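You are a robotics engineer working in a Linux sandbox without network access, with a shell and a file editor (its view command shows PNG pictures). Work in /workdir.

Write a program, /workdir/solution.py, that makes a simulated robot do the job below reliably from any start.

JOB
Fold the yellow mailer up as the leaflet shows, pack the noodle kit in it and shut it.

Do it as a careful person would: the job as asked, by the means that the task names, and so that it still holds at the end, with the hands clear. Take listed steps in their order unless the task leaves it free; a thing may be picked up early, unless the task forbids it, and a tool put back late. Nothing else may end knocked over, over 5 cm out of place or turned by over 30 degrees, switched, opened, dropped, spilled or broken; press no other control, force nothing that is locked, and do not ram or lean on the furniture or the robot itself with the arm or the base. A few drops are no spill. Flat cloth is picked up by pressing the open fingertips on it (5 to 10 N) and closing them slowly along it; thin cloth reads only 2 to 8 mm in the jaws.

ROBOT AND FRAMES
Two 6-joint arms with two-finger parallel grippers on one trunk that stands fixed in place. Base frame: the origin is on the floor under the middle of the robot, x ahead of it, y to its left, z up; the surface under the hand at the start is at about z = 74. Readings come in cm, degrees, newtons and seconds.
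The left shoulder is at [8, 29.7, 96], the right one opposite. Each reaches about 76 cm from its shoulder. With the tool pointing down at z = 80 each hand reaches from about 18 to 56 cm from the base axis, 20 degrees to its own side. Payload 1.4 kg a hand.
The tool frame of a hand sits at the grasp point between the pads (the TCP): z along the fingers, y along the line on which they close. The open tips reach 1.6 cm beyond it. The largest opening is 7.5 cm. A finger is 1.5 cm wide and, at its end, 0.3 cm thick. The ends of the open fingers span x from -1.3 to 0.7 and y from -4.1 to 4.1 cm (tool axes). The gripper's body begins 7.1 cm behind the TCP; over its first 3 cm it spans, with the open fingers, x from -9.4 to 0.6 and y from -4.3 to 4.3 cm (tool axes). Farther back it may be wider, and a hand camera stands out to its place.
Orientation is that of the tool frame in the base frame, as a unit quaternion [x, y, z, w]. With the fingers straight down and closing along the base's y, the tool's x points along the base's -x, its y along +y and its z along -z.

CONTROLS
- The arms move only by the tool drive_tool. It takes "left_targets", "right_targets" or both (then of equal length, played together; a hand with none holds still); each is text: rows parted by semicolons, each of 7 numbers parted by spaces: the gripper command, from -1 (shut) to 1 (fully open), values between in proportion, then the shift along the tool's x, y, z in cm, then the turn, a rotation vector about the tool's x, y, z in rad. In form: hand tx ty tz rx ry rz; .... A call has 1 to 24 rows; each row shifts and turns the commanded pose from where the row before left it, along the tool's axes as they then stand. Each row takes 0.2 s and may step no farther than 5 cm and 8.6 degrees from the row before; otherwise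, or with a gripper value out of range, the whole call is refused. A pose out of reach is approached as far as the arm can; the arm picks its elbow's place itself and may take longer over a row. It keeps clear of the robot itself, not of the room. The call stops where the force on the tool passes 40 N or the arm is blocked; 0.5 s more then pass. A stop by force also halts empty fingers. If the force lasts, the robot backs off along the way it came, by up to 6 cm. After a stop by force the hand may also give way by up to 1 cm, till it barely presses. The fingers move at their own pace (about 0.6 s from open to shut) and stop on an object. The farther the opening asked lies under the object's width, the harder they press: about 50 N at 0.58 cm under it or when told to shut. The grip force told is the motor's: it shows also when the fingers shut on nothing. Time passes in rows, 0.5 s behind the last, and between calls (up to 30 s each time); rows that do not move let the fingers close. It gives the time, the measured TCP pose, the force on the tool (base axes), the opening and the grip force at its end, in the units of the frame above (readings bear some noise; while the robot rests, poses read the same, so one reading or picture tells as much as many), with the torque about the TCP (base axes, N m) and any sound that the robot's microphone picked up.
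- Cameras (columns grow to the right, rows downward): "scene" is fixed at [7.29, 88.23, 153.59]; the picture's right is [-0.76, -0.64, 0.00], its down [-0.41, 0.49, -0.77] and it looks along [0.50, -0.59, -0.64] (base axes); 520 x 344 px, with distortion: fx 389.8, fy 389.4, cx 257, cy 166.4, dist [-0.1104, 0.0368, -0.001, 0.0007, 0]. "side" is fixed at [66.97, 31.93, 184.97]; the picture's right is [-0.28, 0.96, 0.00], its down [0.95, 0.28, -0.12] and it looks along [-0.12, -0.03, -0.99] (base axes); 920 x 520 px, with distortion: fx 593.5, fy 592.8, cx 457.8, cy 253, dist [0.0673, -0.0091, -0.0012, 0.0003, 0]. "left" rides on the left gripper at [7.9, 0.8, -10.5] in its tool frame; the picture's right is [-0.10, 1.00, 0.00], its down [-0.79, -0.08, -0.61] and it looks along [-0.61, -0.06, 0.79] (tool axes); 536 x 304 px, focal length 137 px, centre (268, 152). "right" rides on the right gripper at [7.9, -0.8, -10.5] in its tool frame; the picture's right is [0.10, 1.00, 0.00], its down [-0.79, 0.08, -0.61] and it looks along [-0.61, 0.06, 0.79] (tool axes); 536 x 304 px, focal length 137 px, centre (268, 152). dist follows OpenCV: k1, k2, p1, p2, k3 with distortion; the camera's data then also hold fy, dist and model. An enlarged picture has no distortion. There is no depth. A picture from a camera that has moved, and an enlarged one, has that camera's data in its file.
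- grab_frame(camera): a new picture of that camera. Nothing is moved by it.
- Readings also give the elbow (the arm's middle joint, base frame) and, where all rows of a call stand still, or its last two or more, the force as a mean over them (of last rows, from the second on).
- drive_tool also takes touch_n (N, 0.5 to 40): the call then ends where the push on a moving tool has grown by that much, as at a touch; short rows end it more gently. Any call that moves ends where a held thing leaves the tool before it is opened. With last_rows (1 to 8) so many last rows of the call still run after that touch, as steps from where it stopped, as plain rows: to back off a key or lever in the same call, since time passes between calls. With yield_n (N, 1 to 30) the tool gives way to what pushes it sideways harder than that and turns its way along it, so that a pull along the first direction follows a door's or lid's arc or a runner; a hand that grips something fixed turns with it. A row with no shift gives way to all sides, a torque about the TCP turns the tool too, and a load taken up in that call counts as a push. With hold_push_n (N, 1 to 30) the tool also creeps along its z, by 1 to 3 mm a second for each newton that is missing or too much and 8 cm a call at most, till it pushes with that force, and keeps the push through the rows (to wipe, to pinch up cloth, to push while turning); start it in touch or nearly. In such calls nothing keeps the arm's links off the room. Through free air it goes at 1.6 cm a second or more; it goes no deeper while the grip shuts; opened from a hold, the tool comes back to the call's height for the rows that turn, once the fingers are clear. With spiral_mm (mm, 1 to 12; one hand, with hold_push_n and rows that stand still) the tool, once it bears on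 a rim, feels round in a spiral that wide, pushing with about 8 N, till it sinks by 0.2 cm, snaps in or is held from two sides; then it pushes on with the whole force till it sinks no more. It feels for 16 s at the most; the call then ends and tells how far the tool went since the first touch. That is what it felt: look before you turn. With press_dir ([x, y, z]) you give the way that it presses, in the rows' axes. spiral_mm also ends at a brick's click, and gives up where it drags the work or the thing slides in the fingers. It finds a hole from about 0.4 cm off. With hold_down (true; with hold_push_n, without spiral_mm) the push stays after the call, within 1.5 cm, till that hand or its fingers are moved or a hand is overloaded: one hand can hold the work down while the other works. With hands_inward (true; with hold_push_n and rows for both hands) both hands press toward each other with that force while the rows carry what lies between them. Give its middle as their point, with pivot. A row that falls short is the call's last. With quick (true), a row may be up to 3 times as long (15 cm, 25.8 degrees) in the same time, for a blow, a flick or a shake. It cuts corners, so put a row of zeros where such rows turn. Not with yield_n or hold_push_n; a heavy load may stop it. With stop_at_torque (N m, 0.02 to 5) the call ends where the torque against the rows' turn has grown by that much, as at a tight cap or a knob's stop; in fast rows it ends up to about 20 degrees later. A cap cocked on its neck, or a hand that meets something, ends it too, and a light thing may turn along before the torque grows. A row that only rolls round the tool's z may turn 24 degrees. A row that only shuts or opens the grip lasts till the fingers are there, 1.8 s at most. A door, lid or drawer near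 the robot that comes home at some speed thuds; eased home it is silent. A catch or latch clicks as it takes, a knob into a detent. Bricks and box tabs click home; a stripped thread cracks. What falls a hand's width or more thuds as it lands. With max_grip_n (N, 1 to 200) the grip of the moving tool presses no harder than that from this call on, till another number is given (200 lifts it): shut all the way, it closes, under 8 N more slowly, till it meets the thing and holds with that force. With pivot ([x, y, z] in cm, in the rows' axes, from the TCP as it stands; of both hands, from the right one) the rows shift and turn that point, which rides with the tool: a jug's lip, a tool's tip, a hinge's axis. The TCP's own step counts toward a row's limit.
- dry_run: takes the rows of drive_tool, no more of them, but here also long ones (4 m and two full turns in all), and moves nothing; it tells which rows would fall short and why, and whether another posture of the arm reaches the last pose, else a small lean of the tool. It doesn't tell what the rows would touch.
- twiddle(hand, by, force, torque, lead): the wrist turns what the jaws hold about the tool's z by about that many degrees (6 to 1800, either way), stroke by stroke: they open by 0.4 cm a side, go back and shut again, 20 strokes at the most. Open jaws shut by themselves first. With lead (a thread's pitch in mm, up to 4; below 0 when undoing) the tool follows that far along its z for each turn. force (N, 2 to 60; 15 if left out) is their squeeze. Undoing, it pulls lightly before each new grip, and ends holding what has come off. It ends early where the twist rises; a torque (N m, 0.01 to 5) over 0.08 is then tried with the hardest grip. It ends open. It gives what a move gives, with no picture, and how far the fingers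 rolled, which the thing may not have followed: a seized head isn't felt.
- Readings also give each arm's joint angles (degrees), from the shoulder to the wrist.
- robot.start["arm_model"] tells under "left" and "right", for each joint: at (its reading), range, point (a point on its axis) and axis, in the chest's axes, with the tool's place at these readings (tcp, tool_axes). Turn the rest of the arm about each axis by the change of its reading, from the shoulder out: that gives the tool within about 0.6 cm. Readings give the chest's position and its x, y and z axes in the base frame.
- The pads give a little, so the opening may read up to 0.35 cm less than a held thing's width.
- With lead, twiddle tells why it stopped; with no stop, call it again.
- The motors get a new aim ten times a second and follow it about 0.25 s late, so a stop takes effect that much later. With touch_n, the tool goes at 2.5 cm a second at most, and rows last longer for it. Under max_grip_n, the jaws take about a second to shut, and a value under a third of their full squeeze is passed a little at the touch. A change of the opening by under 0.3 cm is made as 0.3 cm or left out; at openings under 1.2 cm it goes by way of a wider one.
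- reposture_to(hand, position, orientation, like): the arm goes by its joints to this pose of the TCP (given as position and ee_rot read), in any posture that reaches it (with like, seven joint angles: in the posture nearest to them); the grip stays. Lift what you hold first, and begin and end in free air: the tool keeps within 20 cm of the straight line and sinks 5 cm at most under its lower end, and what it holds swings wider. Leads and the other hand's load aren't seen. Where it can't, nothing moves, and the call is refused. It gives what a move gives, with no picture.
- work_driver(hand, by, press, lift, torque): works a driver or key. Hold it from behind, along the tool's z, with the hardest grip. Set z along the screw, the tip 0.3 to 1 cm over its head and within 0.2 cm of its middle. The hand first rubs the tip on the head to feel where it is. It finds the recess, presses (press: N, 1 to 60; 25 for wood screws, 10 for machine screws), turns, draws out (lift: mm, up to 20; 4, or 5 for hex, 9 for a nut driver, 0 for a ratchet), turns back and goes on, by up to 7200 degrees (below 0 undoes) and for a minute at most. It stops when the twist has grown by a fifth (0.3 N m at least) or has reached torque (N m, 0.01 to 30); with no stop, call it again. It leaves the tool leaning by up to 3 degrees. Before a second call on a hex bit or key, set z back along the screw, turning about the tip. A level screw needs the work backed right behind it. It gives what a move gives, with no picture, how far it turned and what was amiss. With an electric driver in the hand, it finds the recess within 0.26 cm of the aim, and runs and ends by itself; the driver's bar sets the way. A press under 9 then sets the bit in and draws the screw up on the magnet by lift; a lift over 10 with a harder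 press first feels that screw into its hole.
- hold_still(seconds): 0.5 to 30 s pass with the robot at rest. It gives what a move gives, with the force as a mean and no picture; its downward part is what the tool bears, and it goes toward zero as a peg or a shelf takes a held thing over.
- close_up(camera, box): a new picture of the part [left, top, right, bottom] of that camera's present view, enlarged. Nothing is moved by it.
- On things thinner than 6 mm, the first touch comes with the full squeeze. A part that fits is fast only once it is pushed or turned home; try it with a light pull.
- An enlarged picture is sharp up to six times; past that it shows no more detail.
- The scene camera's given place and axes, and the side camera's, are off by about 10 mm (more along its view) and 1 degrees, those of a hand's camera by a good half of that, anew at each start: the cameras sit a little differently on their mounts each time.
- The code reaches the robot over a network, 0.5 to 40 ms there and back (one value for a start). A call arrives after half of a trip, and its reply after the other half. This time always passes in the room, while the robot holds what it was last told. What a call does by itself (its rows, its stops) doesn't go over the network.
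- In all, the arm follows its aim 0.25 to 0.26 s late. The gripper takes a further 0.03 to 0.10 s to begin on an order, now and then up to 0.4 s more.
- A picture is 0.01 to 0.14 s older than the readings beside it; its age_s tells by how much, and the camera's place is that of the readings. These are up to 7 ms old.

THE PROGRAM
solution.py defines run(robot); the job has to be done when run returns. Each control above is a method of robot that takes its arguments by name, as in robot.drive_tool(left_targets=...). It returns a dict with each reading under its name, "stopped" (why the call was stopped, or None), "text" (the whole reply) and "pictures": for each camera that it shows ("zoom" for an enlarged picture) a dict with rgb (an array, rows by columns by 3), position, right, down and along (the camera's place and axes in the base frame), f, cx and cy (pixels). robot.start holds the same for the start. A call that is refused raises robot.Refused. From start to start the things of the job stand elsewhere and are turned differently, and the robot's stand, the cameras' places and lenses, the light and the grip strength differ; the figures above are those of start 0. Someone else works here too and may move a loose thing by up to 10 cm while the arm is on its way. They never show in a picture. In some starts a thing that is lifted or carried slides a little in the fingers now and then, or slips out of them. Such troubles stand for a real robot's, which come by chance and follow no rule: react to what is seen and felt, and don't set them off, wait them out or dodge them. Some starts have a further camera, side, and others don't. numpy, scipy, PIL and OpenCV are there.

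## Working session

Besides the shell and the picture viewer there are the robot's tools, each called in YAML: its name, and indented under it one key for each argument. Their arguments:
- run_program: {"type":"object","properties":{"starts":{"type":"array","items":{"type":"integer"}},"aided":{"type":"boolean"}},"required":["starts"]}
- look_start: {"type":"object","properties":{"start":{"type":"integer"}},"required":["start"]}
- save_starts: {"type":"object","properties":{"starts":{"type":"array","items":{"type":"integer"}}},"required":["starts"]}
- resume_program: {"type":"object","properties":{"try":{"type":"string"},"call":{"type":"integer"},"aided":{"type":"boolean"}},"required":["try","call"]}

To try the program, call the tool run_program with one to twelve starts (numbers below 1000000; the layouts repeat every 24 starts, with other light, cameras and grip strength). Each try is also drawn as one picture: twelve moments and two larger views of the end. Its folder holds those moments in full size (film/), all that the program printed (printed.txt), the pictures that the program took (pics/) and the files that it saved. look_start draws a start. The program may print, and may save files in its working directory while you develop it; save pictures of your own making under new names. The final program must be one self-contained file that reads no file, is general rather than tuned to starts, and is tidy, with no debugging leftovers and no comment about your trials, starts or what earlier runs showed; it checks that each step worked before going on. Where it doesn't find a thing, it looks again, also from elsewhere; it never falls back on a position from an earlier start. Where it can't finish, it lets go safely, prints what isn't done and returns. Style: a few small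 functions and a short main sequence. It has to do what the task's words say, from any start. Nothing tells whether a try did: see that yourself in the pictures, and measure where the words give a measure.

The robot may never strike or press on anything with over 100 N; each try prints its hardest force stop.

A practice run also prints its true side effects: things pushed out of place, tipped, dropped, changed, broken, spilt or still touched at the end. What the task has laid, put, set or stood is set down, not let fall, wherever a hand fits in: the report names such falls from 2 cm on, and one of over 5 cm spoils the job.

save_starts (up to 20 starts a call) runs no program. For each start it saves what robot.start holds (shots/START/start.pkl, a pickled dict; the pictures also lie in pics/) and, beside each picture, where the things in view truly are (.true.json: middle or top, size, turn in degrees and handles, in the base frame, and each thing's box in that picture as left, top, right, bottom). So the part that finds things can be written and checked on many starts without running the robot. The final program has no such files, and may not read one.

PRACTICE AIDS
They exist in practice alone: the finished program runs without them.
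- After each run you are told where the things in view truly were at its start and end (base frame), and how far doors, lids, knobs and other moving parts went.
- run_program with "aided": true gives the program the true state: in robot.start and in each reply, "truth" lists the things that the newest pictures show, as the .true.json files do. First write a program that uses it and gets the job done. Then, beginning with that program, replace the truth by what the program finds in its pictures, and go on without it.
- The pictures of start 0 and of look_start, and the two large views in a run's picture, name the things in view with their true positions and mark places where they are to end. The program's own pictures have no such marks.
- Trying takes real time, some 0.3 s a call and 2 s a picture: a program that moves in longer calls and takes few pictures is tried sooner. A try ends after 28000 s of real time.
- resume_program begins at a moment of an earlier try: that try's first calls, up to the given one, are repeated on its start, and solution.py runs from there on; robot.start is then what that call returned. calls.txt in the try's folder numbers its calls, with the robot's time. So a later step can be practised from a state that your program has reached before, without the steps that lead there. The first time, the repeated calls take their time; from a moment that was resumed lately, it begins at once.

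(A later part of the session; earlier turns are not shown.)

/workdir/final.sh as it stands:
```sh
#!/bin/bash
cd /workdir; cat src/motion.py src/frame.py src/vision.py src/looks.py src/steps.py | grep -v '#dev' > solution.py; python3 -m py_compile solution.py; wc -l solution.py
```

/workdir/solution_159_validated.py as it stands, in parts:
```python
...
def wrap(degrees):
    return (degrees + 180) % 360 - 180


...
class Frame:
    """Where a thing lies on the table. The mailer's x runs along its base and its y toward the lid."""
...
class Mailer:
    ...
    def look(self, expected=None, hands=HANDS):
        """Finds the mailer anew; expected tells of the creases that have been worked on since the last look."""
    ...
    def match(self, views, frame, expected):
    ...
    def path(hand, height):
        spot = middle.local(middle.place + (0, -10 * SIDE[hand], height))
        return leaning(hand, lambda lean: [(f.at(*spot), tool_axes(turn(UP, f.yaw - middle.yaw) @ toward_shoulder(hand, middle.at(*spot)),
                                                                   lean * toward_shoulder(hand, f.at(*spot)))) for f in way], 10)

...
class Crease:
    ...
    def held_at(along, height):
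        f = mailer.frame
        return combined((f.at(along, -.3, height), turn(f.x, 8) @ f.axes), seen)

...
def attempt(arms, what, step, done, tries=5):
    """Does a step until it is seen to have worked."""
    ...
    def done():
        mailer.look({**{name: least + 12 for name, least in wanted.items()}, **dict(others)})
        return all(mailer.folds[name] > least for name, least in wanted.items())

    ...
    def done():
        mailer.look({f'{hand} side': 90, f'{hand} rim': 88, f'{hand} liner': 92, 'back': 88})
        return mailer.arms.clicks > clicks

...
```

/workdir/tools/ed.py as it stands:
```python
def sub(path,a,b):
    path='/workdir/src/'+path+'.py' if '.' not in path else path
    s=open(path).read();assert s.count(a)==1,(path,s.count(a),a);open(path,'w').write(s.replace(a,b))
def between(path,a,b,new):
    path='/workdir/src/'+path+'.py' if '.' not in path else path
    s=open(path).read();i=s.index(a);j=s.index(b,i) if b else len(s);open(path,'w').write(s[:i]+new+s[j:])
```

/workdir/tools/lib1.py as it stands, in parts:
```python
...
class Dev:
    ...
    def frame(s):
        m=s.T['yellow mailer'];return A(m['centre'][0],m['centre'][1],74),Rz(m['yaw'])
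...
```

run_program:
  starts: [85,90,93,94,100]
  aided: true

```text
start 85: the program ran to its end; ended at 905 s after 504 calls; force stops 0; side effects: none; picture: runs/161_start85/film.png
truly, at the start (base frame, cm): yellow mailer middle [43.5, 24.5, 74.1], turned 21.0 degrees; noodle kit middle [43.0, -21.6, 75.9], turned -56.0 degrees; yellow mailer inside top [43.4, 24.9, 74.2], turned 21.0 degrees; yellow mailer left back ear middle [27.7, 28.8, 74.1], turned to 0.0 degrees (shut 90.0, open 0.0); yellow mailer left outer wall middle [30.7, 19.7, 74.1], turned to -0.0 degrees (shut 90.0, open 0.0); yellow mailer left wall top middle [27.6, 18.5, 74.1], turned to -0.0 degrees (shut 90.0, open 0.0); yellow mailer left inner wall middle [24.5, 17.4, 74.1], turned to -0.0 degrees (shut 90.0, open 0.0); yellow mailer back wall middle [40.1, 33.6, 74.1], turned to -0.0 degrees (shut 90.0, open 0.0); yellow mailer left lid wing middle [25.3, 38.5, 74.1], turned to 0.0 degrees (shut 90.0, open 0.0); yellow mailer left front ear middle [34.4, 10.9, 74.1], turned to -0.0 degrees (shut 90.0, open 0.0); yellow mailer lid middle [36.7, 42.6, 74.1], turned to 0.0 degrees (shut 90.0, open 0.0); yellow mailer front wall middle [46.9, 15.5, 74.1], turned to 0.0 degrees (shut 90.0, open 0.0); yellow mailer right back ear middle [52.6, 38.1, 74.1], turned to 0.0 degrees (shut 90.0, open 0.0); yellow mailer right outer wall middle [56.3, 29.3, 74.1], turned to 0.0 degrees (shut 90.0, open 0.0); yellow mailer tuck flap middle [33.4, 51.3, 74.1], turned to -0.0 degrees (shut 90.0, open 0.0); yellow mailer right lid wing middle [48.0, 47.1, 74.1], turned to 0.0 degrees (shut 90.0, open 0.0)
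truly, at the end (base frame, cm): yellow mailer middle [41.3, 0.3, 74.1], turned -93.0 degrees; noodle kit middle [40.8, 0.0, 76.1], turned 88.0 degrees; yellow mailer right lid wing middle [47.5, -12.2, 87.0], turned to -4.4 degrees (shut 90.0, open 0.0); yellow mailer left lid wing middle [48.7, 12.0, 87.0], turned to -3.9 degrees (shut 90.0, open 0.0); yellow mailer left wall top middle [41.9, 10.7, 80.3], turned to 87.5 degrees (shut 90.0, open 0.0); yellow mailer right wall top middle [40.8, -10.1, 80.3], turned to 87.6 degrees (shut 90.0, open 0.0); yellow mailer left outer wall middle [41.9, 10.9, 77.2], turned to 89.6 degrees (shut 90.0, open 0.0); yellow mailer left inner wall middle [41.9, 10.4, 77.3], turned to 92.2 degrees (shut 90.0, open 0.0); yellow mailer right outer wall middle [40.8, -10.3, 77.2], turned to 89.6 degrees (shut 90.0, open 0.0); yellow mailer right inner wall middle [40.8, -9.8, 77.3], turned to 92.7 degrees (shut 90.0, open 0.0); yellow mailer tuck flap middle [48.0, -0.1, 96.1], turned to 0.5 degrees (shut 90.0, open 0.0); yellow mailer lid middle [47.9, -0.1, 86.8], turned to -0.4 degrees (shut 90.0, open 0.0); yellow mailer back wall middle [47.9, -0.1, 77.2], turned to 90.2 degrees (shut 90.0, open 0.0); yellow mailer front wall middle [34.7, 0.6, 77.2], turned to 89.0 degrees (shut 90.0, open 0.0); leaflet middle [78.4, 47.2, 87.3], turned -84.0 degrees
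truly, parts that move: yellow mailer left back ear turns from 90 (shut) to 0 (open) degrees: 0 at the start, -27.3 to 149.8 on the way, 89.6 at the end; yellow mailer left outer wall turns from 90 (shut) to 0 (open) degrees: -0 at the start, -0 to 90.4 on the way, 89.6 at the end; yellow mailer left wall top turns from 90 (shut) to 0 (open) degrees: -0 at the start, -0 to 103.8 on the way, 87.5 at the end; yellow mailer left inner wall turns from 90 (shut) to 0 (open) degrees: -0 at the start, -0 to 111.3 on the way, 92.2 at the end; yellow mailer back wall turns from 90 (shut) to 0 (open) degrees: -0 at the start, -0 to 149 on the way, 90.2 at the end; yellow mailer left lid wing turns from 90 (shut) to 0 (open) degrees: 0 at the start, -17.2 to 0.2 on the way, -3.9 at the end; yellow mailer left front ear turns from 90 (shut) to 0 (open) degrees: -0 at the start, -11.1 to 152.2 on the way, 89.6 at the end; yellow mailer lid turns from 90 (shut) to 0 (open) degrees: 0 at the start, -3.2 to 8.9 on the way, -0.4 at the end

start 90: the program ran to its end; ended at 972 s after 543 calls; force stops 0; side effects: none; picture: runs/161_start90/film.png
truly, at the start (base frame, cm): yellow mailer middle [41.1, 21.1, 74.1], turned -108.0 degrees; noodle kit middle [53.3, -15.8, 75.9], turned -18.0 degrees; yellow mailer inside top [41.5, 21.0, 74.2], turned -108.0 degrees; yellow mailer front wall middle [31.9, 24.0, 74.1], turned to 0.0 degrees (shut 90.0, open 0.0); yellow mailer right front ear middle [28.0, 11.3, 74.1], turned to -0.0 degrees (shut 90.0, open 0.0); yellow mailer right outer wall middle [37.0, 8.0, 74.1], turned to 0.0 degrees (shut 90.0, open 0.0); yellow mailer left front ear middle [36.0, 36.7, 74.1], turned to -0.0 degrees (shut 90.0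, open 0.0); yellow mailer right wall top middle [35.9, 4.9, 74.1], turned to 0.0 degrees (shut 90.0, open 0.0); yellow mailer back wall middle [50.3, 18.2, 74.1], turned to -0.0 degrees (shut 90.0, open 0.0); yellow mailer left outer wall middle [45.2, 34.1, 74.1], turned to 0.0 degrees (shut 90.0, open 0.0); yellow mailer right inner wall middle [35.0, 1.7, 74.1], turned to 0.0 degrees (shut 90.0, open 0.0); yellow mailer right back ear middle [46.2, 5.5, 74.1], turned to 0.0 degrees (shut 90.0, open 0.0); yellow mailer left wall top middle [46.2, 37.3, 74.1], turned to 0.0 degrees (shut 90.0, open 0.0); yellow mailer left back ear middle [54.2, 30.9, 74.1], turned to 0.0 degrees (shut 90.0, open 0.0); yellow mailer left inner wall middle [47.2, 40.5, 74.1], turned to 0.0 degrees (shut 90.0, open 0.0); yellow mailer lid middle [59.5, 15.3, 74.1], turned to 0.0 degrees (shut 90.0, open 0.0)
truly, at the end (base frame, cm): yellow mailer middle [41.4, 0.0, 74.1], turned -92.0 degrees; noodle kit middle [40.9, 0.5, 76.1], turned 88.0 degrees; yellow mailer inside top [41.8, 0.0, 74.2], turned -92.0 degrees; yellow mailer right lid wing middle [47.9, -12.3, 87.0], turned to -3.8 degrees (shut 90.0, open 0.0); yellow mailer left lid wing middle [48.6, 11.9, 87.0], turned to -3.8 degrees (shut 90.0, open 0.0); yellow mailer left wall top middle [41.7, 10.4, 80.3], turned to 87.2 degrees (shut 90.0, open 0.0); yellow mailer right wall top middle [41.1, -10.3, 80.3], turned to 88.3 degrees (shut 90.0, open 0.0); yellow mailer left outer wall middle [41.7, 10.6, 77.2], turned to 89.6 degrees (shut 90.0, open 0.0); yellow mailer right outer wall middle [41.1, -10.6, 77.2], turned to 89.6 degrees (shut 90.0, open 0.0); yellow mailer left inner wall middle [41.7, 10.1, 77.3], turned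 to 92.5 degrees (shut 90.0, open 0.0); yellow mailer right inner wall middle [41.1, -10.0, 77.3], turned to 91.0 degrees (shut 90.0, open 0.0); yellow mailer tuck flap middle [48.1, -0.2, 96.1], turned to -0.1 degrees (shut 90.0, open 0.0); yellow mailer lid middle [48.0, -0.2, 86.8], turned to -0.3 degrees (shut 90.0, open 0.0); yellow mailer back wall middle [48.0, -0.1, 77.2], turned to 89.8 degrees (shut 90.0, open 0.0); yellow mailer front wall middle [34.7, 0.2, 77.2], turned to 89.0 degrees (shut 90.0, open 0.0)
truly, parts that move: yellow mailer front wall turns from 90 (shut) to 0 (open) degrees: 0 at the start, 0 to 143.3 on the way, 89 at the end; yellow mailer right front ear turns from 90 (shut) to 0 (open) degrees: -0 at the start, -10.8 to 151.9 on the way, 89.6 at the end; yellow mailer right outer wall turns from 90 (shut) to 0 (open) degrees: 0 at the start, 0 to 90.4 on the way, 89.6 at the end; yellow mailer left front ear turns from 90 (shut) to 0 (open) degrees: -0 at the start, -10.8 to 151.8 on the way, 89.6 at the end; yellow mailer right wall top turns from 90 (shut) to 0 (open) degrees: 0 at the start, -0.1 to 103.6 on the way, 88.3 at the end; yellow mailer back wall turns from 90 (shut) to 0 (open) degrees: -0 at the start, -0 to 149.7 on the way, 89.8 at the end; yellow mailer left outer wall turns from 90 (shut) to 0 (open) degrees: 0 at the start, 0 to 90.4 on the way, 89.6 at the end; yellow mailer right inner wall turns from 90 (shut) to 0 (open) degrees: 0 at the start, -0.1 to 99.9 on the way, 91 at the end

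start 93: the program ran to its end; ended at 1001 s after 557 calls; force stops 0; side effects: none; picture: runs/161_start93/film.png
truly, at the start (base frame, cm): yellow mailer middle [44.4, -7.2, 74.1], turned -38.0 degrees; noodle kit middle [38.6, -31.6, 75.9], turned 46.0 degrees; yellow mailer inside top [44.7, -6.9, 74.2], turned -38.0 degrees; yellow mailer left inner wall middle [28.4, 5.2, 74.1], turned to 0.0 degrees (shut 90.0, open 0.0); yellow mailer left wall top middle [31.0, 3.2, 74.1], turned to 0.0 degrees (shut 90.0, open 0.0); yellow mailer left outer wall middle [33.6, 1.1, 74.1], turned to 0.0 degrees (shut 90.0, open 0.0); yellow mailer left front ear middle [28.0, -6.6, 74.1], turned to -0.0 degrees (shut 90.0, open 0.0); yellow mailer left back ear middle [39.8, 8.5, 74.1], turned to 0.0 degrees (shut 90.0, open 0.0); yellow mailer front wall middle [38.5, -14.9, 74.1], turned to 0.0 degrees (shut 90.0, open 0.0); yellow mailer right front ear middle [49.1, -22.9, 74.1], turned to -0.0 degrees (shut 90.0, open 0.0); yellow mailer left lid wing middle [46.8, 15.6, 74.1], turned to 0.0 degrees (shut 90.0, open 0.0); yellow mailer back wall middle [50.4, 0.4, 74.1], turned to -0.0 degrees (shut 90.0, open 0.0); yellow mailer right outer wall middle [55.2, -15.6, 74.1], turned to 0.0 degrees (shut 90.0, open 0.0); yellow mailer right wall top middle [57.9, -17.7, 74.1], turned to 0.0 degrees (shut 90.0, open 0.0); yellow mailer lid middle [56.2, 8.0, 74.1], turned to 0.0 degrees (shut 90.0, open 0.0); yellow mailer right inner wall middle [60.5, -19.7, 74.1], turned to 0.0 degrees (shut 90.0, open 0.0)
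truly, at the end (base frame, cm): yellow mailer middle [41.5, 0.0, 74.1], turned -92.0 degrees; noodle kit middle [41.0, 0.0, 76.1], turned 90.0 degrees; yellow mailer right lid wing middle [47.9, -12.3, 87.0], turned to -3.3 degrees (shut 90.0, open 0.0); yellow mailer left lid wing middle [48.6, 11.9, 87.0], turned to -4.2 degrees (shut 90.0, open 0.0); yellow mailer left wall top middle [41.8, 10.3, 80.3], turned to 87.2 degrees (shut 90.0, open 0.0); yellow mailer right wall top middle [41.2, -10.4, 80.3], turned to 87.6 degrees (shut 90.0, open 0.0); yellow mailer left outer wall middle [41.8, 10.6, 77.2], turned to 89.6 degrees (shut 90.0, open 0.0); yellow mailer right outer wall middle [41.2, -10.6, 77.2], turned to 89.6 degrees (shut 90.0, open 0.0); yellow mailer left inner wall middle [41.8, 10.1, 77.3], turned to 92.5 degrees (shut 90.0, open 0.0); yellow mailer right inner wall middle [41.2, -10.2, 77.3], turned to 92.7 degrees (shut 90.0, open 0.0); yellow mailer tuck flap middle [48.1, -0.2, 96.1], turned to -0.1 degrees (shut 90.0, open 0.0); yellow mailer lid middle [48.1, -0.2, 86.8], turned to -0.3 degrees (shut 90.0, open 0.0); yellow mailer back wall middle [48.1, -0.2, 77.2], turned to 90.1 degrees (shut 90.0, open 0.0); yellow mailer front wall middle [34.8, 0.2, 77.2], turned to 89.0 degrees (shut 90.0, open 0.0); leaflet middle [79.0, 40.6, 87.3], turned -93.0 degrees
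truly, parts that move: yellow mailer left inner wall turns from 90 (shut) to 0 (open) degrees: 0 at the start, 0 to 110.5 on the way, 92.5 at the end; yellow mailer left wall top turns from 90 (shut) to 0 (open) degrees: 0 at the start, 0 to 103.8 on the way, 87.2 at the end; yellow mailer left outer wall turns from 90 (shut) to 0 (open) degrees: 0 at the start, 0 to 90.4 on the way, 89.6 at the end; yellow mailer left front ear turns from 90 (shut) to 0 (open) degrees: -0 at the start, -13.5 to 151.8 on the way, 89.6 at the end; yellow mailer left back ear turns from 90 (shut) to 0 (open) degrees: 0 at the start, -30.2 to 154.3 on the way, 89.6 at the end; yellow mailer front wall turns from 90 (shut) to 0 (open) degrees: 0 at the start, 0 to 144.6 on the way, 89 at the end; yellow mailer right front ear turns from 90 (shut) to 0 (open) degrees: -0 at the start, -13.5 to 151.5 on the way, 89.6 at the end; yellow mailer left lid wing turns from 90 (shut) to 0 (open) degrees: 0 at the start, -17.3 to 0.1 on the way, -4.2 at the end

start 94: the program ran to its end; ended at 984 s after 538 calls; force stops 0; side effects: none; picture: runs/161_start94/film.png
truly, at the start (base frame, cm): yellow mailer middle [35.2, 12.1, 74.1], turned -93.0 degrees; noodle kit middle [42.1, -12.8, 76.0], turned 96.0 degrees; yellow mailer inside top [35.6, 12.1, 74.2], turned -93.0 degrees; yellow mailer left outer wall middle [35.8, 25.8, 74.1], turned to 0.0 degrees (shut 90.0, open 0.0); yellow mailer left wall top middle [36.0, 29.1, 74.1], turned to 0.0 degrees (shut 90.0, open 0.0); yellow mailer left inner wall middle [36.2, 32.4, 74.1], turned to 0.0 degrees (shut 90.0, open 0.0); yellow mailer left front ear middle [26.3, 25.9, 74.1], turned to 0.0 degrees (shut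 90.0, open 0.0); yellow mailer left back ear middle [45.4, 24.9, 74.1], turned to 0.0 degrees (shut 90.0, open 0.0); yellow mailer front wall middle [25.5, 12.6, 74.1], turned to 0.0 degrees (shut 90.0, open 0.0); yellow mailer back wall middle [44.9, 11.7, 74.1], turned to 0.0 degrees (shut 90.0, open 0.0); yellow mailer left lid wing middle [55.3, 23.3, 74.1], turned to 0.0 degrees (shut 90.0, open 0.0); yellow mailer lid middle [54.5, 11.2, 74.1], turned to 0.0 degrees (shut 90.0, open 0.0); yellow mailer right outer wall middle [34.5, -1.6, 74.1], turned to 0.0 degrees (shut 90.0, open 0.0); yellow mailer right front ear middle [25.0, -0.7, 74.1], turned to -0.0 degrees (shut 90.0, open 0.0); yellow mailer right back ear middle [44.1, -1.6, 74.1], turned to -0.0 degrees (shut 90.0, open 0.0); yellow mailer right wall top middle [34.4, -4.9, 74.1], turned to -0.0 degrees (shut 90.0, open 0.0)
truly, at the end (base frame, cm): yellow mailer middle [41.2, 0.0, 74.1], turned -93.0 degrees; noodle kit middle [40.9, 0.2, 76.1], turned 88.0 degrees; yellow mailer right lid wing middle [47.4, -12.5, 87.0], turned to -3.4 degrees (shut 90.0, open 0.0); yellow mailer left lid wing middle [48.9, 11.6, 87.0], turned to -3.6 degrees (shut 90.0, open 0.0); yellow mailer left wall top middle [41.8, 10.3, 80.3], turned to 87.6 degrees (shut 90.0, open 0.0); yellow mailer right wall top middle [40.6, -10.4, 80.3], turned to 87.2 degrees (shut 90.0, open 0.0); yellow mailer left outer wall middle [41.8, 10.5, 77.2], turned to 89.6 degrees (shut 90.0, open 0.0); yellow mailer right outer wall middle [40.6, -10.6, 77.2], turned to 89.6 degrees (shut 90.0, open 0.0); yellow mailer left inner wall middle [41.8, 10.0, 77.3], turned to 92.0 degrees (shut 90.0, open 0.0); yellow mailer right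 inner wall middle [40.6, -10.2, 77.3], turned to 93.1 degrees (shut 90.0, open 0.0); yellow mailer tuck flap middle [48.2, -0.5, 96.1], turned to 0.3 degrees (shut 90.0, open 0.0); yellow mailer lid middle [48.0, -0.5, 86.8], turned to -1.5 degrees (shut 90.0, open 0.0); yellow mailer back wall middle [47.8, -0.4, 77.2], turned to 89.9 degrees (shut 90.0, open 0.0); yellow mailer front wall middle [34.6, 0.3, 77.2], turned to 89.1 degrees (shut 90.0, open 0.0)
truly, parts that move: yellow mailer left outer wall turns from 90 (shut) to 0 (open) degrees: 0 at the start, -0.1 to 90.4 on the way, 89.6 at the end; yellow mailer left wall top turns from 90 (shut) to 0 (open) degrees: 0 at the start, 0 to 103.3 on the way, 87.6 at the end; yellow mailer left inner wall turns from 90 (shut) to 0 (open) degrees: 0 at the start, 0 to 103.5 on the way, 92 at the end; yellow mailer left front ear turns from 90 (shut) to 0 (open) degrees: 0 at the start, -9.8 to 151.6 on the way, 89.6 at the end; yellow mailer left back ear turns from 90 (shut) to 0 (open) degrees: 0 at the start, -20.1 to 151.8 on the way, 89.6 at the end; yellow mailer front wall turns from 90 (shut) to 0 (open) degrees: 0 at the start, 0 to 142.8 on the way, 89.1 at the end; yellow mailer back wall turns from 90 (shut) to 0 (open) degrees: 0 at the start, 0 to 146.5 on the way, 89.9 at the end; yellow mailer left lid wing turns from 90 (shut) to 0 (open) degrees: 0 at the start, -17 to 0.2 on the way, -3.6 at the end

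start 100: the program ran to its end; ended at 1098 s after 599 calls; force stops 0; side effects: none; picture: runs/161_start100/film.png
truly, at the start (base frame, cm): yellow mailer middle [47.4, 7.8, 74.1], turned 137.0 degrees; noodle kit middle [34.3, -27.0, 75.9], turned 46.0 degrees; yellow mailer inside top [47.1, 7.5, 74.2], turned 137.0 degrees; yellow mailer right inner wall middle [32.4, 21.5, 74.1], turned to 0.0 degrees (shut 90.0, open 0.0); yellow mailer right wall top middle [34.9, 19.3, 74.1], turned to 0.0 degrees (shut 90.0, open 0.0); yellow mailer right front ear middle [44.1, 23.8, 74.1], turned to -0.0 degrees (shut 90.0, open 0.0); yellow mailer right outer wall middle [37.3, 17.0, 74.1], turned to 0.0 degrees (shut 90.0, open 0.0); yellow mailer tuck flap middle [28.1, -13.3, 74.1], turned to -0.0 degrees (shut 90.0, open 0.0); yellow mailer left lid wing middle [43.1, -14.8, 74.1], turned to 0.0 degrees (shut 90.0, open 0.0); yellow mailer right back ear middle [31.1, 9.7, 74.1], turned to 0.0 degrees (shut 90.0, open 0.0)
truly, at the end (base frame, cm): yellow mailer middle [41.1, -0.5, 74.1], turned -93.0 degrees; noodle kit middle [40.7, -0.4, 76.1], turned 89.0 degrees; yellow mailer inside top [41.5, -0.5, 74.2], turned -93.0 degrees; yellow mailer right lid wing middle [47.3, -12.9, 87.0], turned to -3.6 degrees (shut 90.0, open 0.0); yellow mailer left lid wing middle [48.4, 11.3, 87.0], turned to -3.7 degrees (shut 90.0, open 0.0); yellow mailer right wall top middle [40.6, -10.8, 80.3], turned to 88.0 degrees (shut 90.0, open 0.0); yellow mailer left wall top middle [41.5, 9.9, 80.3], turned to 87.0 degrees (shut 90.0, open 0.0); yellow mailer right outer wall middle [40.5, -11.1, 77.2], turned to 89.6 degrees (shut 90.0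, open 0.0); yellow mailer left outer wall middle [41.6, 10.1, 77.2], turned to 89.6 degrees (shut 90.0, open 0.0); yellow mailer right inner wall middle [40.6, -10.6, 77.3], turned to 91.3 degrees (shut 90.0, open 0.0); yellow mailer left inner wall middle [41.5, 9.6, 77.3], turned to 92.7 degrees (shut 90.0, open 0.0); yellow mailer tuck flap middle [47.8, -0.8, 96.1], turned to 0.6 degrees (shut 90.0, open 0.0); yellow mailer lid middle [47.7, -0.8, 86.8], turned to -0.5 degrees (shut 90.0, open 0.0); yellow mailer back wall middle [47.6, -0.8, 77.2], turned to 90.0 degrees (shut 90.0, open 0.0); yellow mailer front wall middle [34.4, -0.2, 77.2], turned to 89.0 degrees (shut 90.0, open 0.0); leaflet middle [73.3, 54.2, 87.3], turned -90.0 degrees
truly, parts that move: yellow mailer right inner wall turns from 90 (shut) to 0 (open) degrees: 0 at the start, -0.7 to 100.4 on the way, 91.3 at the end; yellow mailer right wall top turns from 90 (shut) to 0 (open) degrees: 0 at the start, -0.5 to 103.5 on the way, 88 at the end; yellow mailer right front ear turns from 90 (shut) to 0 (open) degrees: -0 at the start, -8.1 to 150.7 on the way, 89.6 at the end; yellow mailer right outer wall turns from 90 (shut) to 0 (open) degrees: 0 at the start, 0 to 90.4 on the way, 89.6 at the end; yellow mailer tuck flap turns from 90 (shut) to 0 (open) degrees: -0 at the start, -0 to 1.2 on the way, 0.6 at the end; yellow mailer left lid wing turns from 90 (shut) to 0 (open) degrees: 0 at the start, -17 to 0.5 on the way, -3.7 at the end; yellow mailer right back ear turns from 90 (shut) to 0 (open) degrees: 0 at the start, -24.3 to 152.3 on the way, 89.6 at the end; yellow mailer front wall turns from 90 (shut) to 0 (open) degrees: 0 at the start, 0 to 141.9 on the way, 89 at the end
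```

```bash
cd /workdir; cp solution_159_validated.py solution.py; for s in 85 90 93 94 100; do echo "## $s"; sed -n '/== right side/,$p' runs/161_start$s/log.txt | grep -E "LOOK|KIT|trouble|!#" | cut -c1-125 | tail -n +4 | head -22; done
```

```text
## 85
#474 KIT [ 40.5 -23.1  83.6] -90 pitch 1 fit [-1.2  0.  -0.3  2.1  0. ] score 2156/3505 err [-0.   0.7 -0.3] 0 tilt 8
#476 LOOK 0.89 (41.9 -0.0 -90) err(-0.1 -0.2 -0.4) ba=86/90 LBea=80/90? Lri=94/88 li=5/-0 Rwi=0/-4
#478 KIT [40.8 -0.4 84.2] -91 pitch -1 fit [-0.7  0.  -0.2  1.1  0. ] score 3156/3664 err [-0.1  0.4 -0. ] -1 tilt 8
#480 LOOK 0.79 (41.9 -0.0 -90) err(-0.1 -0.2 -0.1) ba=86/90 LBea=80/90? Lri=94/88 li=5/-0 Rwi=0/-4
#482 KIT [40.8 -0.4 84. ] -91 pitch -1 fit [-0.5  0.  -0.1  0.7  0. ] score 3103/3804 err [-0.2  0.1  0. ] -1 tilt 8
#486 KIT [40.7 -0.5 77.5] -91 pitch -2 fit [-0.   0.   0.1 -0.8  0. ] score 2268/3066 err [-0.3 -0.3  0.3] -1 tilt 8
#495 LOOK 0.95 (41.2 0.2 -93) err(-0.1 -0.1 -0.1) fr=93/89 LBea=80/90 Lri=94/88 li=5/-0 Rwi=0/-4
#497 KIT [40.8 -0.1 76.3] -92 pitch 1 fit [0.2 0.1 0.4 1.2 1.4] score 3612/3838 err [ 0.  -0.1  0.2] 0 tilt 0
#501 LOOK 0.96 (41.2 0.2 -93) err(-0.1 -0.1 -0.1) LBea=81/90? Lri=93/88 Lsi=94/90 li=4/-0 Rwi=0/-4
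#503 KIT [40.7  0.1 76.1] -92 pitch 0 fit [0.1 0.  0.2 0.1 1.4] score 3654/3845 err [-0.1  0.1  0. ] 0 tilt 0
## 90
#514 KIT [ 41.5 -24.2  83.5] -90 pitch 1 fit [0.1 0.  0.  0.2 0. ] score 3175/3553 err [ 0.1 -0.6 -0.2] 0 tilt 8
#516 LOOK 1.01 (42.1 0.1 -90) err(0.0 -0.1 0.0) LFea=85/90?
#518 KIT [41.2 -1.3 85.3] -90 pitch 3 fit [1.3 0.  1.1 2.5 0. ] score 3959/5436 err [-0.  -1.6  1.2] 0 tilt 9
#520 LOOK 0.97 (42.1 0.1 -90) err(0.0 -0.1 0.0) LFea=85/90?
#522 KIT [41.7  1.6 83.2] -91 pitch -1 fit [ 0.   0.  -0.   0.3  0. ] score 3062/3480 err [ 0.2 -0.2  0.1] -1 tilt 9
#526 KIT [41.2  0.3 77.6] -90 pitch 1 fit [0.  0.  0.  0.7 0. ] score 3134/3501 err [ 0.2 -0.3  0.1] 0 tilt 9
#534 LOOK 1.06 (41.4 -0.0 -92) err(-0.0 -0.0 0.2) LFea=84/90 RFea=85/90?
#536 KIT [41.   0.4 76.5] -92 pitch 1 fit [-0.4  0.1  0.6  0.6 -0.5] score 3207/3327 err [ 0.1 -0.1  0.4] 0 tilt 0
#540 LOOK 1.08 (41.4 -0.1 -92) err(-0.0 -0.1 0.2) LFea=84/90 li=4/-0 RFea=84/90?
#542 KIT [40.9  0.3 76.5] -92 pitch 1 fit [-0.4  0.   0.6  0.5 -0.5] score 3160/3283 err [ 0.  -0.2  0.4] 0 tilt 0
## 93
#473 KIT [ 41.  -24.5  84.1] -91 pitch 0 fit [0.1 0.  0.3 0.4 0. ] score 2037/2455 err [ 0.  -0.4  0.1] 0 tilt 7
#475 LOOK 0.80 (42.0 -0.1 -90) err(-0.2 -0.1 -0.2) Lri=94/87 Lsi=58/90 Lwi=0/-4 li=4/-0
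#477 KIT [40.8  0.  84.2] -90 pitch 2 fit [-0.2  0.   0.7  3.2  0. ] score 2102/2678 err [-0.1 -0.1  0.6] 0 tilt 8
#479 LOOK 0.73 (42.0 -0.2 -90) err(-0.2 -0.2 -0.1) ba=85/90 Lri=94/87 Lsi=58/90 Lwi=0/-4 li=5/-0
#481 KIT [41.1  0.2 83.4] -91 pitch -2 fit [-0.4  0.   0.2  0.9  0. ] score 1968/2307 err [-0.1  0.3  0.1] 0 tilt 9
#485 KIT [41.1  2.9 76.7] -91 pitch -3 fit [-3.4  0.   0.  -0.6  0. ] score -16/772 err [ 0.   3.2 -0.2] 0 tilt 8
  trouble, kit goes back: the noodle kit has slipped
#494 LOOK 0.91 (42.0 -0.1 -90) err(-0.2 -0.1 -0.2) Lri=94/87 Lsi=58/90 Lwi=0/-4 li=4/-0
#496 KIT [65.2 32.8 76.8] 51 pitch -38 fit [-31.8  25.1   2.7 -99.7  80.7] score 0/0 err [24.3 56.9  0.9] -38 tilt 0
#498 KIT [61.  35.7 84.5] 148 pitch -73 fit [-34.1  18.8  10.7 -95.8 -25.2] score 0/0 err [20.1 59.8  8.6] 59 tilt 0
#502 LOOK 0.90 (42.0 -0.1 -90) err(-0.2 -0.1 -0.3) Lri=94/87 Lsi=59/90 Lwi=0/-4
#504 KIT [60.7 26.4 78.2] 54 pitch -43 fit [ -25.3   20.5    4.4 -106.8   67.6] score 0/0 err [19.8 50.5  2.3] -35 tilt 0
#506 KIT [55.6 23.2 81.9] -169 pitch -69 fit [-21.6  13.4   7.6 -80.8 -29.8] score 0/0 err [14.7 47.3  6. ] -78 tilt 0
#511 KIT [ 46.6 -42.9  78.3] -92 pitch 43 fit [ 3.3 -4.9  0.4 13.7 11.8] score 0/0 err [  5.7 -18.8   2.4] -1 tilt 0
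#511 KIT [ 41.  -24.1  75.9] 90 pitch 0 fit [ 15.7  -3.5   0.    0.  -54.2] score 4349/4561 err [0.1 0.  0. ] 1 tilt 0
#515 KIT [ 41.  -24.1  75.7] -90 pitch 2 fit [  3.3   3.5  -3.2 -26.9 -18.6] score 3139/3604 err [ 0.1  0.  -0.2] 1 tilt 0
#515 KIT [ 40.9 -24.2  75.9] 89 pitch 0 fit [-0.1 -0.7  0.   0.   4.8] score 3410/3846 err [ 0.  -0.1  0. ] 0 tilt 0
#523 LOOK 0.80 (42.0 -0.1 -90) err(-0.2 -0.1 -0.2) Lri=94/87 Lsi=59/90 Lwi=0/-4 li=4/-0
#525 KIT [ 40.9 -23.9  83.9] -90 pitch 1 fit [-0.4  0.   0.1  0.9  0. ] score 4148/4464 err [ 0.   0.2 -0.1] 0 tilt 7
#527 LOOK 0.80 (42.0 -0.1 -90) err(-0.2 -0.1 -0.2) ba=86/90 Lri=94/87 Lsi=59/90 Lwi=0/-4 li=5/-0
#529 KIT [41.1  0.  83.9] -90 pitch 0 fit [-0.3  0.   0.3  1.1  0. ] score 4188/4582 err [0. 0. 0.] 0 tilt 7
#531 LOOK 0.68 (42.0 -0.1 -90) err(-0.2 -0.1 0.1) ba=85/90 LFea=86/90? Lri=94/87 Lsi=59/90 Lwi=0/-4 li=6/-0
## 94
#506 KIT [ 41.5 -24.   83.6] -90 pitch 0 fit [0.1 0.  0.  0.8 0. ] score 2374/3834 err [-0.1 -0.1 -0.1] -1 tilt 7
#508 LOOK 0.78 (42.0 -0.0 -90) err(-0.1 -0.0 -0.7) LFea=86/90? Lri=94/88 li=3/-1
#510 KIT [41.4  0.6 83.8] -89 pitch -1 fit [0.2 0.  0.  0.4 0. ] score 3279/3873 err [ 0.   0.1 -0.1] 0 tilt 7
#512 LOOK 0.67 (42.0 -0.0 -90) err(-0.1 -0.0 -0.6) LFea=85/90? Lri=94/88 li=4/-1
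#512 LOOK 0.48 (44.4 0.5 289) err(2.3 0.5 18.3) LFea=84/90? Lri=94/88 li=6/-1
#515 LOOK 0.79 (42.1 0.0 -90) err(0.0 0.0 -0.7) LFea=85/90? Lri=93/88 li=4/-1
#517 KIT [41.4  0.7 83.8] -89 pitch 0 fit [0.1 0.  0.1 1.1 0. ] score 2453/3882 err [ 0.   0.1 -0. ] 0 tilt 7
#521 KIT [41.1  0.1 77.3] -90 pitch -1 fit [0.4 0.  0.3 1.2 0. ] score 2209/3953 err [-0.1 -0.1  0.3] -1 tilt 7
#529 LOOK 0.94 (41.2 0.0 -94) err(0.0 0.0 -0.7) LFea=85/90 Lri=94/88 li=3/-2
#531 KIT [40.9  0.2 76.2] -92 pitch 3 fit [-0.3  0.1  0.3  2.9  2.1] score 3530/3619 err [-0.   0.   0.1] 0 tilt 0
#535 LOOK 0.94 (41.2 0.0 -94) err(0.0 0.0 -0.7) LFea=85/90 Lri=94/88
#537 KIT [40.8  0.2 76.1] -91 pitch 3 fit [-0.2  0.1  0.2  2.8  2.3] score 3524/3633 err [-0.1 -0.   0. ] 1 tilt 0
## 100
#563 KIT [ 41.3 -24.4  83.5] -90 pitch 0 fit [-0.   0.  -0.   0.2  0. ] score 3238/3637 err [ 0.3 -0.3 -0.1] -1 tilt 8
#565 LOOK 0.69 (42.2 -0.1 -90) err(0.2 -0.0 -0.7) LBea=82/90? RBea=85/90?
#565 LOOK 0.38 (45.0 1.1 291) err(3.0 1.2 19.8) LBea=84/90? li=10/-0 RBea=85/90? RFea=85/90?
#568 LOOK 0.69 (42.2 -0.2 -90) err(0.2 -0.1 -0.7) LBea=83/90? RBea=85/90?
#568 LOOK 0.70 (42.2 -0.2 270) err(0.2 -0.1 -0.7) LBea=83/90? RBea=85/90?
#571 LOOK 0.70 (42.3 -0.1 -90) err(0.3 0.0 -0.7) LBea=83/90? RBea=84/90? RFea=85/90?
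#573 KIT [41.2  0.2 84. ] -89 pitch 2 fit [-0.5  0.   0.1  1.7  0. ] score 3309/3533 err [0.2 0.3 0.1] 0 tilt 8
#576 LOOK 0.72 (42.2 -0.0 -90) err(0.2 0.1 -0.5) LBea=82/90? li=4/-0 RBea=83/90? RFea=85/90?
#578 KIT [41.2 -0.2 83.8] -90 pitch -1 fit [-0.3  0.  -0.1  0.7  0. ] score 3261/3494 err [0.2 0.3 0. ] -1 tilt 8
#582 KIT [41.2  0.6 77.1] -90 pitch -1 fit [-1.   0.  -0.1  0.1  0. ] score 1777/2355 err [ 0.2  1.  -0.1] -1 tilt 9
#590 LOOK 0.92 (41.3 -0.4 -93) err(0.2 0.1 0.2) LBea=81/90 li=4/-0 RBea=82/90? RFea=84/90?
#592 KIT [40.8 -0.4 76.6] -91 pitch 0 fit [0.  0.1 0.7 0.2 1.4] score 3252/3349 err [ 0.1 -0.   0.5] 0 tilt 0
#596 LOOK 0.93 (41.2 -0.4 -93) err(0.1 0.1 0.1) LBea=81/90? RBea=81/90? RFea=84/90?
#598 KIT [40.9 -0.4 76.4] -92 pitch -1 fit [ 0.1  0.1  0.5 -1.2  1.2] score 3367/3437 err [ 0.2 -0.   0.3] -1 tilt 0
```

```bash
cd /workdir; python3 - <<'E'
import sys;sys.path.insert(0,'tools')
from ed import sub
sub('looks',"""        if share > .7:
            self.frame, self.folds = Frame(*values[:3]), dict(zip(folds, values[3:]))
        return share > .7
""","""        unmoved = np.linalg.norm(values[:2] - self.frame.place[:2]) < 1 and abs(wrap(values[2] - self.frame.yaw)) < 3
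        agrees = share > (.55 if unmoved and not expected else .7)
        if agrees:
            self.frame, self.folds = Frame(*values[:3]), dict(zip(folds, values[3:]))
        return agrees
""")
sub('looks',"""    def match(self, views, frame, expected):
        folds =""","""    def match(self, views, frame, expected):
        \"\"\"Fits the mailer to the views from a guess. Less of it need be seen to tell that it lies as before.\"\"\"
        folds =""")
sub('steps',"held_at(-.4, 1.5)","held_at(-.4, 2.7)")
sub('steps',"""    def done():
        mailer.look({f'{hand} side': 90, f'{hand} rim': 88, f'{hand} liner': 92, 'back': 88})
        return mailer.arms.clicks > clicks

    clicks = mailer.arms.clicks
    attempt(mailer.arms, f'the {hand} side is not locked', partial(roll_side, mailer, hand), done)
""","""    def done():
        mailer.look(locked)
        return mailer.arms.clicks > clicks

    clicks, locked = mailer.arms.clicks, {f'{hand} side': 90, f'{hand} rim': 88, f'{hand} liner': 92, 'back': 88}
    attempt(mailer.arms, f'the {hand} side is not locked', partial(roll_side, mailer, hand), done)
    mailer.folds.update(locked)
""")
E
./final.sh; cp -r src src_162; diff solution_159_validated.py solution.py; grep -cE "note\(|angles\(arms|#dev|TRUTH|truth|pickle|open\(|VERBOSE" solution.py
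```

```text
1414 solution.py
656a657
>         """Fits the mailer to the views from a guess. Less of it need be seen to tell that it lies as before."""
674c675,677
<         if share > .7:
---
>         unmoved = np.linalg.norm(values[:2] - self.frame.place[:2]) < 1 and abs(wrap(values[2] - self.frame.yaw)) < 3
>         agrees = share > (.55 if unmoved and not expected else .7)
>         if agrees:
676c679
<         return share > .7
---
>         return agrees
1211c1214
<     if not arms.lower('right', held_at(-.4, 1.5)):
---
>     if not arms.lower('right', held_at(-.4, 2.7)):
1372c1375
<         mailer.look({f'{hand} side': 90, f'{hand} rim': 88, f'{hand} liner': 92, 'back': 88})
---
>         mailer.look(locked)
1375c1378
<     clicks = mailer.arms.clicks
---
>     clicks, locked = mailer.arms.clicks, {f'{hand} side': 90, f'{hand} rim': 88, f'{hand} liner': 92, 'back': 88}
1376a1380
>     mailer.folds.update(locked)
0
```

run_program:
  starts: [101,102,103,104,105,106,107,108,109,110,111,112]

```text
start 101: the program ran to its end; ended at 1129 s after 548 calls; force stops 0; side effects: none; picture: runs/162_start101/film.png
truly, at the start (base frame, cm): yellow mailer middle [47.0, 17.9, 74.1], turned -79.0 degrees; noodle kit middle [55.2, -10.6, 76.0], turned 151.0 degrees; yellow mailer inside top [47.4, 18.0, 74.2], turned -79.0 degrees; yellow mailer left front ear middle [35.0, 29.1, 74.1], turned to -0.0 degrees (shut 90.0, open 0.0); yellow mailer front wall middle [37.5, 16.0, 74.1], turned to 0.0 degrees (shut 90.0, open 0.0); yellow mailer left outer wall middle [44.3, 31.4, 74.1], turned to 0.0 degrees (shut 90.0, open 0.0); yellow mailer left wall top middle [43.6, 34.6, 74.1], turned to 0.0 degrees (shut 90.0, open 0.0); yellow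 mailer left inner wall middle [43.0, 37.9, 74.1], turned to 0.0 degrees (shut 90.0, open 0.0); yellow mailer right front ear middle [40.3, 3.0, 74.1], turned to -0.0 degrees (shut 90.0, open 0.0); yellow mailer left back ear middle [53.7, 32.9, 74.1], turned to 0.0 degrees (shut 90.0, open 0.0); yellow mailer back wall middle [56.5, 19.9, 74.1], turned to -0.0 degrees (shut 90.0, open 0.0); yellow mailer right outer wall middle [49.7, 4.5, 74.1], turned to 0.0 degrees (shut 90.0, open 0.0); yellow mailer right wall top middle [50.4, 1.3, 74.1], turned to -0.0 degrees (shut 90.0, open 0.0); yellow mailer right back ear middle [59.0, 6.8, 74.1], turned to 0.0 degrees (shut 90.0, open 0.0); yellow mailer right inner wall middle [51.0, -2.0, 74.1], turned to -0.0 degrees (shut 90.0, open 0.0); yellow mailer left lid wing middle [63.7, 33.7, 74.1], turned to 0.0 degrees (shut 90.0, open 0.0)
truly, at the end (base frame, cm): yellow mailer middle [43.0, 0.5, 74.1], turned -90.0 degrees; noodle kit middle [42.1, 0.3, 76.1], turned -88.0 degrees; yellow mailer inside top [43.4, 0.5, 74.2], turned -90.0 degrees; yellow mailer left wall top middle [43.0, 10.9, 80.3], turned to 88.5 degrees (shut 90.0, open 0.0); yellow mailer right wall top middle [43.1, -9.8, 80.3], turned to 88.1 degrees (shut 90.0, open 0.0); yellow mailer left outer wall middle [43.0, 11.1, 77.2], turned to 89.6 degrees (shut 90.0, open 0.0); yellow mailer left lid wing middle [42.9, 10.3, 77.7], turned to 90.8 degrees (shut 90.0, open 0.0); yellow mailer left back ear middle [46.6, 10.9, 77.0], turned to 89.6 degrees (shut 90.0, open 0.0); yellow mailer left inner wall middle [43.0, 10.6, 77.3], turned to 90.9 degrees (shut 90.0, open 0.0); yellow mailer left front ear middle [39.3, 10.9, 77.1], turned to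 89.6 degrees (shut 90.0, open 0.0); yellow mailer right outer wall middle [43.1, -10.1, 77.2], turned to 89.6 degrees (shut 90.0, open 0.0); yellow mailer right lid wing middle [43.0, -9.2, 77.7], turned to 90.1 degrees (shut 90.0, open 0.0); yellow mailer right inner wall middle [43.1, -9.6, 77.3], turned to 91.3 degrees (shut 90.0, open 0.0); yellow mailer right back ear middle [46.7, -9.8, 77.0], turned to 89.6 degrees (shut 90.0, open 0.0); yellow mailer right front ear middle [39.4, -9.8, 77.1], turned to 89.6 degrees (shut 90.0, open 0.0); yellow mailer lid middle [43.1, 0.5, 80.1], turned to 91.3 degrees (shut 90.0, open 0.0)
truly, parts that move: yellow mailer left front ear turns from 90 (shut) to 0 (open) degrees: -0 at the start, -13 to 151.7 on the way, 89.6 at the end; yellow mailer front wall turns from 90 (shut) to 0 (open) degrees: 0 at the start, 0 to 144.4 on the way, 89.4 at the end; yellow mailer left outer wall turns from 90 (shut) to 0 (open) degrees: 0 at the start, -0.1 to 90.4 on the way, 89.6 at the end; yellow mailer left wall top turns from 90 (shut) to 0 (open) degrees: 0 at the start, 0 to 104 on the way, 88.5 at the end; yellow mailer left inner wall turns from 90 (shut) to 0 (open) degrees: 0 at the start, 0 to 105.7 on the way, 90.9 at the end; yellow mailer right front ear turns from 90 (shut) to 0 (open) degrees: -0 at the start, -13 to 151.9 on the way, 89.6 at the end; yellow mailer left back ear turns from 90 (shut) to 0 (open) degrees: 0 at the start, -22.4 to 150.4 on the way, 89.6 at the end; yellow mailer back wall turns from 90 (shut) to 0 (open) degrees: -0 at the start, -0 to 147.3 on the way, 90.6 at the end
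The noodle kit is packed and the mailer is shut.

start 102: the program ran to its end; ended at 1165 s after 567 calls; force stops 0; side effects: none; picture: runs/162_start102/film.png
truly, at the start (base frame, cm): yellow mailer middle [43.7, 12.8, 74.1], turned -121.0 degrees; noodle kit middle [40.1, -17.8, 75.9], turned 86.0 degrees; yellow mailer inside top [44.1, 12.6, 74.2], turned -121.0 degrees; yellow mailer front wall middle [35.5, 17.9, 74.1], turned to 0.0 degrees (shut 90.0, open 0.0); yellow mailer right inner wall middle [33.2, -4.5, 74.1], turned to 0.0 degrees (shut 90.0, open 0.0); yellow mailer right wall top middle [34.9, -1.7, 74.1], turned to 0.0 degrees (shut 90.0, open 0.0); yellow mailer right outer wall middle [36.6, 1.1, 74.1], turned to 0.0 degrees (shut 90.0, open 0.0); yellow mailer right back ear middle [45.0, -3.5, 74.1], turned to 0.0 degrees (shut 90.0, open 0.0); yellow mailer left front ear middle [42.5, 29.2, 74.1], turned to -0.0 degrees (shut 90.0, open 0.0); yellow mailer right front ear middle [28.7, 6.4, 74.1], turned to -0.0 degrees (shut 90.0, open 0.0); yellow mailer left outer wall middle [50.8, 24.6, 74.1], turned to 0.0 degrees (shut 90.0, open 0.0); yellow mailer left wall top middle [52.6, 27.4, 74.1], turned to 0.0 degrees (shut 90.0, open 0.0); yellow mailer back wall middle [52.0, 7.8, 74.1], turned to -0.0 degrees (shut 90.0, open 0.0); yellow mailer right lid wing middle [54.2, -7.6, 74.1], turned to 0.0 degrees (shut 90.0, open 0.0); yellow mailer left inner wall middle [54.3, 30.2, 74.1], turned to 0.0 degrees (shut 90.0, open 0.0); yellow mailer left back ear middle [58.8, 19.3, 74.1], turned to 0.0 degrees (shut 90.0, open 0.0)
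truly, at the end (base frame, cm): yellow mailer middle [43.2, 0.5, 74.1], turned -88.0 degrees; noodle kit middle [42.7, 0.0, 76.1], turned 93.0 degrees; yellow mailer inside top [43.6, 0.5, 74.2], turned -88.0 degrees; yellow mailer left wall top middle [42.9, 10.9, 80.3], turned to 87.8 degrees (shut 90.0, open 0.0); yellow mailer right wall top middle [43.4, -9.9, 80.3], turned to 87.6 degrees (shut 90.0, open 0.0); yellow mailer left outer wall middle [42.9, 11.1, 77.2], turned to 89.6 degrees (shut 90.0, open 0.0); yellow mailer left lid wing middle [42.8, 10.2, 77.7], turned to 91.2 degrees (shut 90.0, open 0.0); yellow mailer left back ear middle [46.5, 11.0, 77.0], turned to 89.6 degrees (shut 90.0, open 0.0); yellow mailer left inner wall middle [42.9, 10.6, 77.3], turned to 91.5 degrees (shut 90.0, open 0.0); yellow mailer left front ear middle [39.2, 10.8, 77.1], turned to 89.6 degrees (shut 90.0, open 0.0); yellow mailer right outer wall middle [43.5, -10.1, 77.2], turned to 89.6 degrees (shut 90.0, open 0.0); yellow mailer right lid wing middle [43.3, -9.2, 77.7], turned to 91.2 degrees (shut 90.0, open 0.0); yellow mailer right inner wall middle [43.4, -9.6, 77.3], turned to 91.7 degrees (shut 90.0, open 0.0); yellow mailer right back ear middle [47.1, -9.7, 77.0], turned to 89.6 degrees (shut 90.0, open 0.0); yellow mailer right front ear middle [39.8, -9.9, 77.1], turned to 89.6 degrees (shut 90.0, open 0.0); yellow mailer lid middle [43.2, 0.5, 80.1], turned to 91.4 degrees (shut 90.0, open 0.0)
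truly, parts that move: yellow mailer front wall turns from 90 (shut) to 0 (open) degrees: 0 at the start, 0 to 143.1 on the way, 89.4 at the end; yellow mailer right inner wall turns from 90 (shut) to 0 (open) degrees: 0 at the start, -0.1 to 109.3 on the way, 91.7 at the end; yellow mailer right wall top turns from 90 (shut) to 0 (open) degrees: 0 at the start, 0 to 103.1 on the way, 87.6 at the end; yellow mailer right outer wall turns from 90 (shut) to 0 (open) degrees: 0 at the start, 0 to 90.4 on the way, 89.6 at the end; yellow mailer right back ear turns from 90 (shut) to 0 (open) degrees: 0 at the start, -23.8 to 154.6 on the way, 89.6 at the end; yellow mailer left front ear turns from 90 (shut) to 0 (open) degrees: -0 at the start, -10.4 to 150.5 on the way, 89.6 at the end; yellow mailer right front ear turns from 90 (shut) to 0 (open) degrees: -0 at the start, -10.4 to 152.2 on the way, 89.6 at the end; yellow mailer left outer wall turns from 90 (shut) to 0 (open) degrees: 0 at the start, 0 to 90.4 on the way, 89.6 at the end
The noodle kit is packed and the mailer is shut.

start 103: the program ran to its end; ended at 1342 s after 641 calls; force stops 0; side effects: none; picture: runs/162_start103/film.png
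truly, at the start (base frame, cm): yellow mailer middle [45.9, 27.1, 74.1], turned -62.0 degrees; noodle kit middle [55.8, -16.2, 75.9], turned -62.0 degrees; yellow mailer inside top [46.2, 27.2, 74.2], turned -62.0 degrees; yellow mailer front wall middle [37.3, 22.5, 74.1], turned to 0.0 degrees (shut 90.0, open 0.0); yellow mailer left front ear middle [31.1, 34.3, 74.1], turned to -0.0 degrees (shut 90.0, open 0.0); yellow mailer left outer wall middle [39.4, 39.1, 74.1], turned to 0.0 degrees (shut 90.0, open 0.0); yellow mailer right front ear middle [43.7, 10.8, 74.1], turned to -0.0 degrees (shut 90.0, open 0.0); yellow mailer left wall top middle [37.8, 42.1, 74.1], turned to 0.0 degrees (shut 90.0, open 0.0); yellow mailer left inner wall middle [36.2, 45.0, 74.1], turned to 0.0 degrees (shut 90.0, open 0.0); yellow mailer right outer wall middle [52.3, 15.0, 74.1], turned to 0.0 degrees (shut 90.0, open 0.0); yellow mailer back wall middle [54.4, 31.7, 74.1], turned to -0.0 degrees (shut 90.0, open 0.0); yellow mailer left back ear middle [48.0, 43.3, 74.1], turned to 0.0 degrees (shut 90.0, open 0.0); yellow mailer right wall top middle [53.9, 12.1, 74.1], turned to 0.0 degrees (shut 90.0, open 0.0); yellow mailer right inner wall middle [55.5, 9.2, 74.1], turned to 0.0 degrees (shut 90.0, open 0.0); yellow mailer right back ear middle [60.6, 19.9, 74.1], turned to 0.0 degrees (shut 90.0, open 0.0); yellow mailer lid middle [62.8, 36.2, 74.1], turned to 0.0 degrees (shut 90.0, open 0.0)
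truly, at the end (base frame, cm): yellow mailer middle [43.5, 0.5, 74.1], turned -90.0 degrees; noodle kit middle [43.0, 0.7, 76.1], turned 91.0 degrees; yellow mailer inside top [43.9, 0.5, 74.2], turned -90.0 degrees; yellow mailer left wall top middle [43.4, 10.9, 80.3], turned to 87.8 degrees (shut 90.0, open 0.0); yellow mailer right wall top middle [43.5, -9.9, 80.3], turned to 87.1 degrees (shut 90.0, open 0.0); yellow mailer left outer wall middle [43.4, 11.1, 77.2], turned to 89.6 degrees (shut 90.0, open 0.0); yellow mailer left lid wing middle [43.3, 10.2, 77.7], turned to 90.6 degrees (shut 90.0, open 0.0); yellow mailer left inner wall middle [43.4, 10.6, 77.3], turned to 91.6 degrees (shut 90.0, open 0.0); yellow mailer left back ear middle [47.1, 10.9, 77.0], turned to 89.6 degrees (shut 90.0, open 0.0); yellow mailer right outer wall middle [43.5, -10.1, 77.2], turned to 89.6 degrees (shut 90.0, open 0.0); yellow mailer left front ear middle [39.8, 10.9, 77.1], turned to 89.6 degrees (shut 90.0, open 0.0); yellow mailer right lid wing middle [43.4, -9.3, 77.7], turned to 89.7 degrees (shut 90.0, open 0.0); yellow mailer right inner wall middle [43.5, -9.6, 77.3], turned to 92.3 degrees (shut 90.0, open 0.0); yellow mailer right back ear middle [47.1, -9.9, 77.0], turned to 89.6 degrees (shut 90.0, open 0.0); yellow mailer right front ear middle [39.8, -9.9, 77.1], turned to 89.6 degrees (shut 90.0, open 0.0); yellow mailer lid middle [43.5, 0.5, 80.1], turned to 91.5 degrees (shut 90.0, open 0.0)
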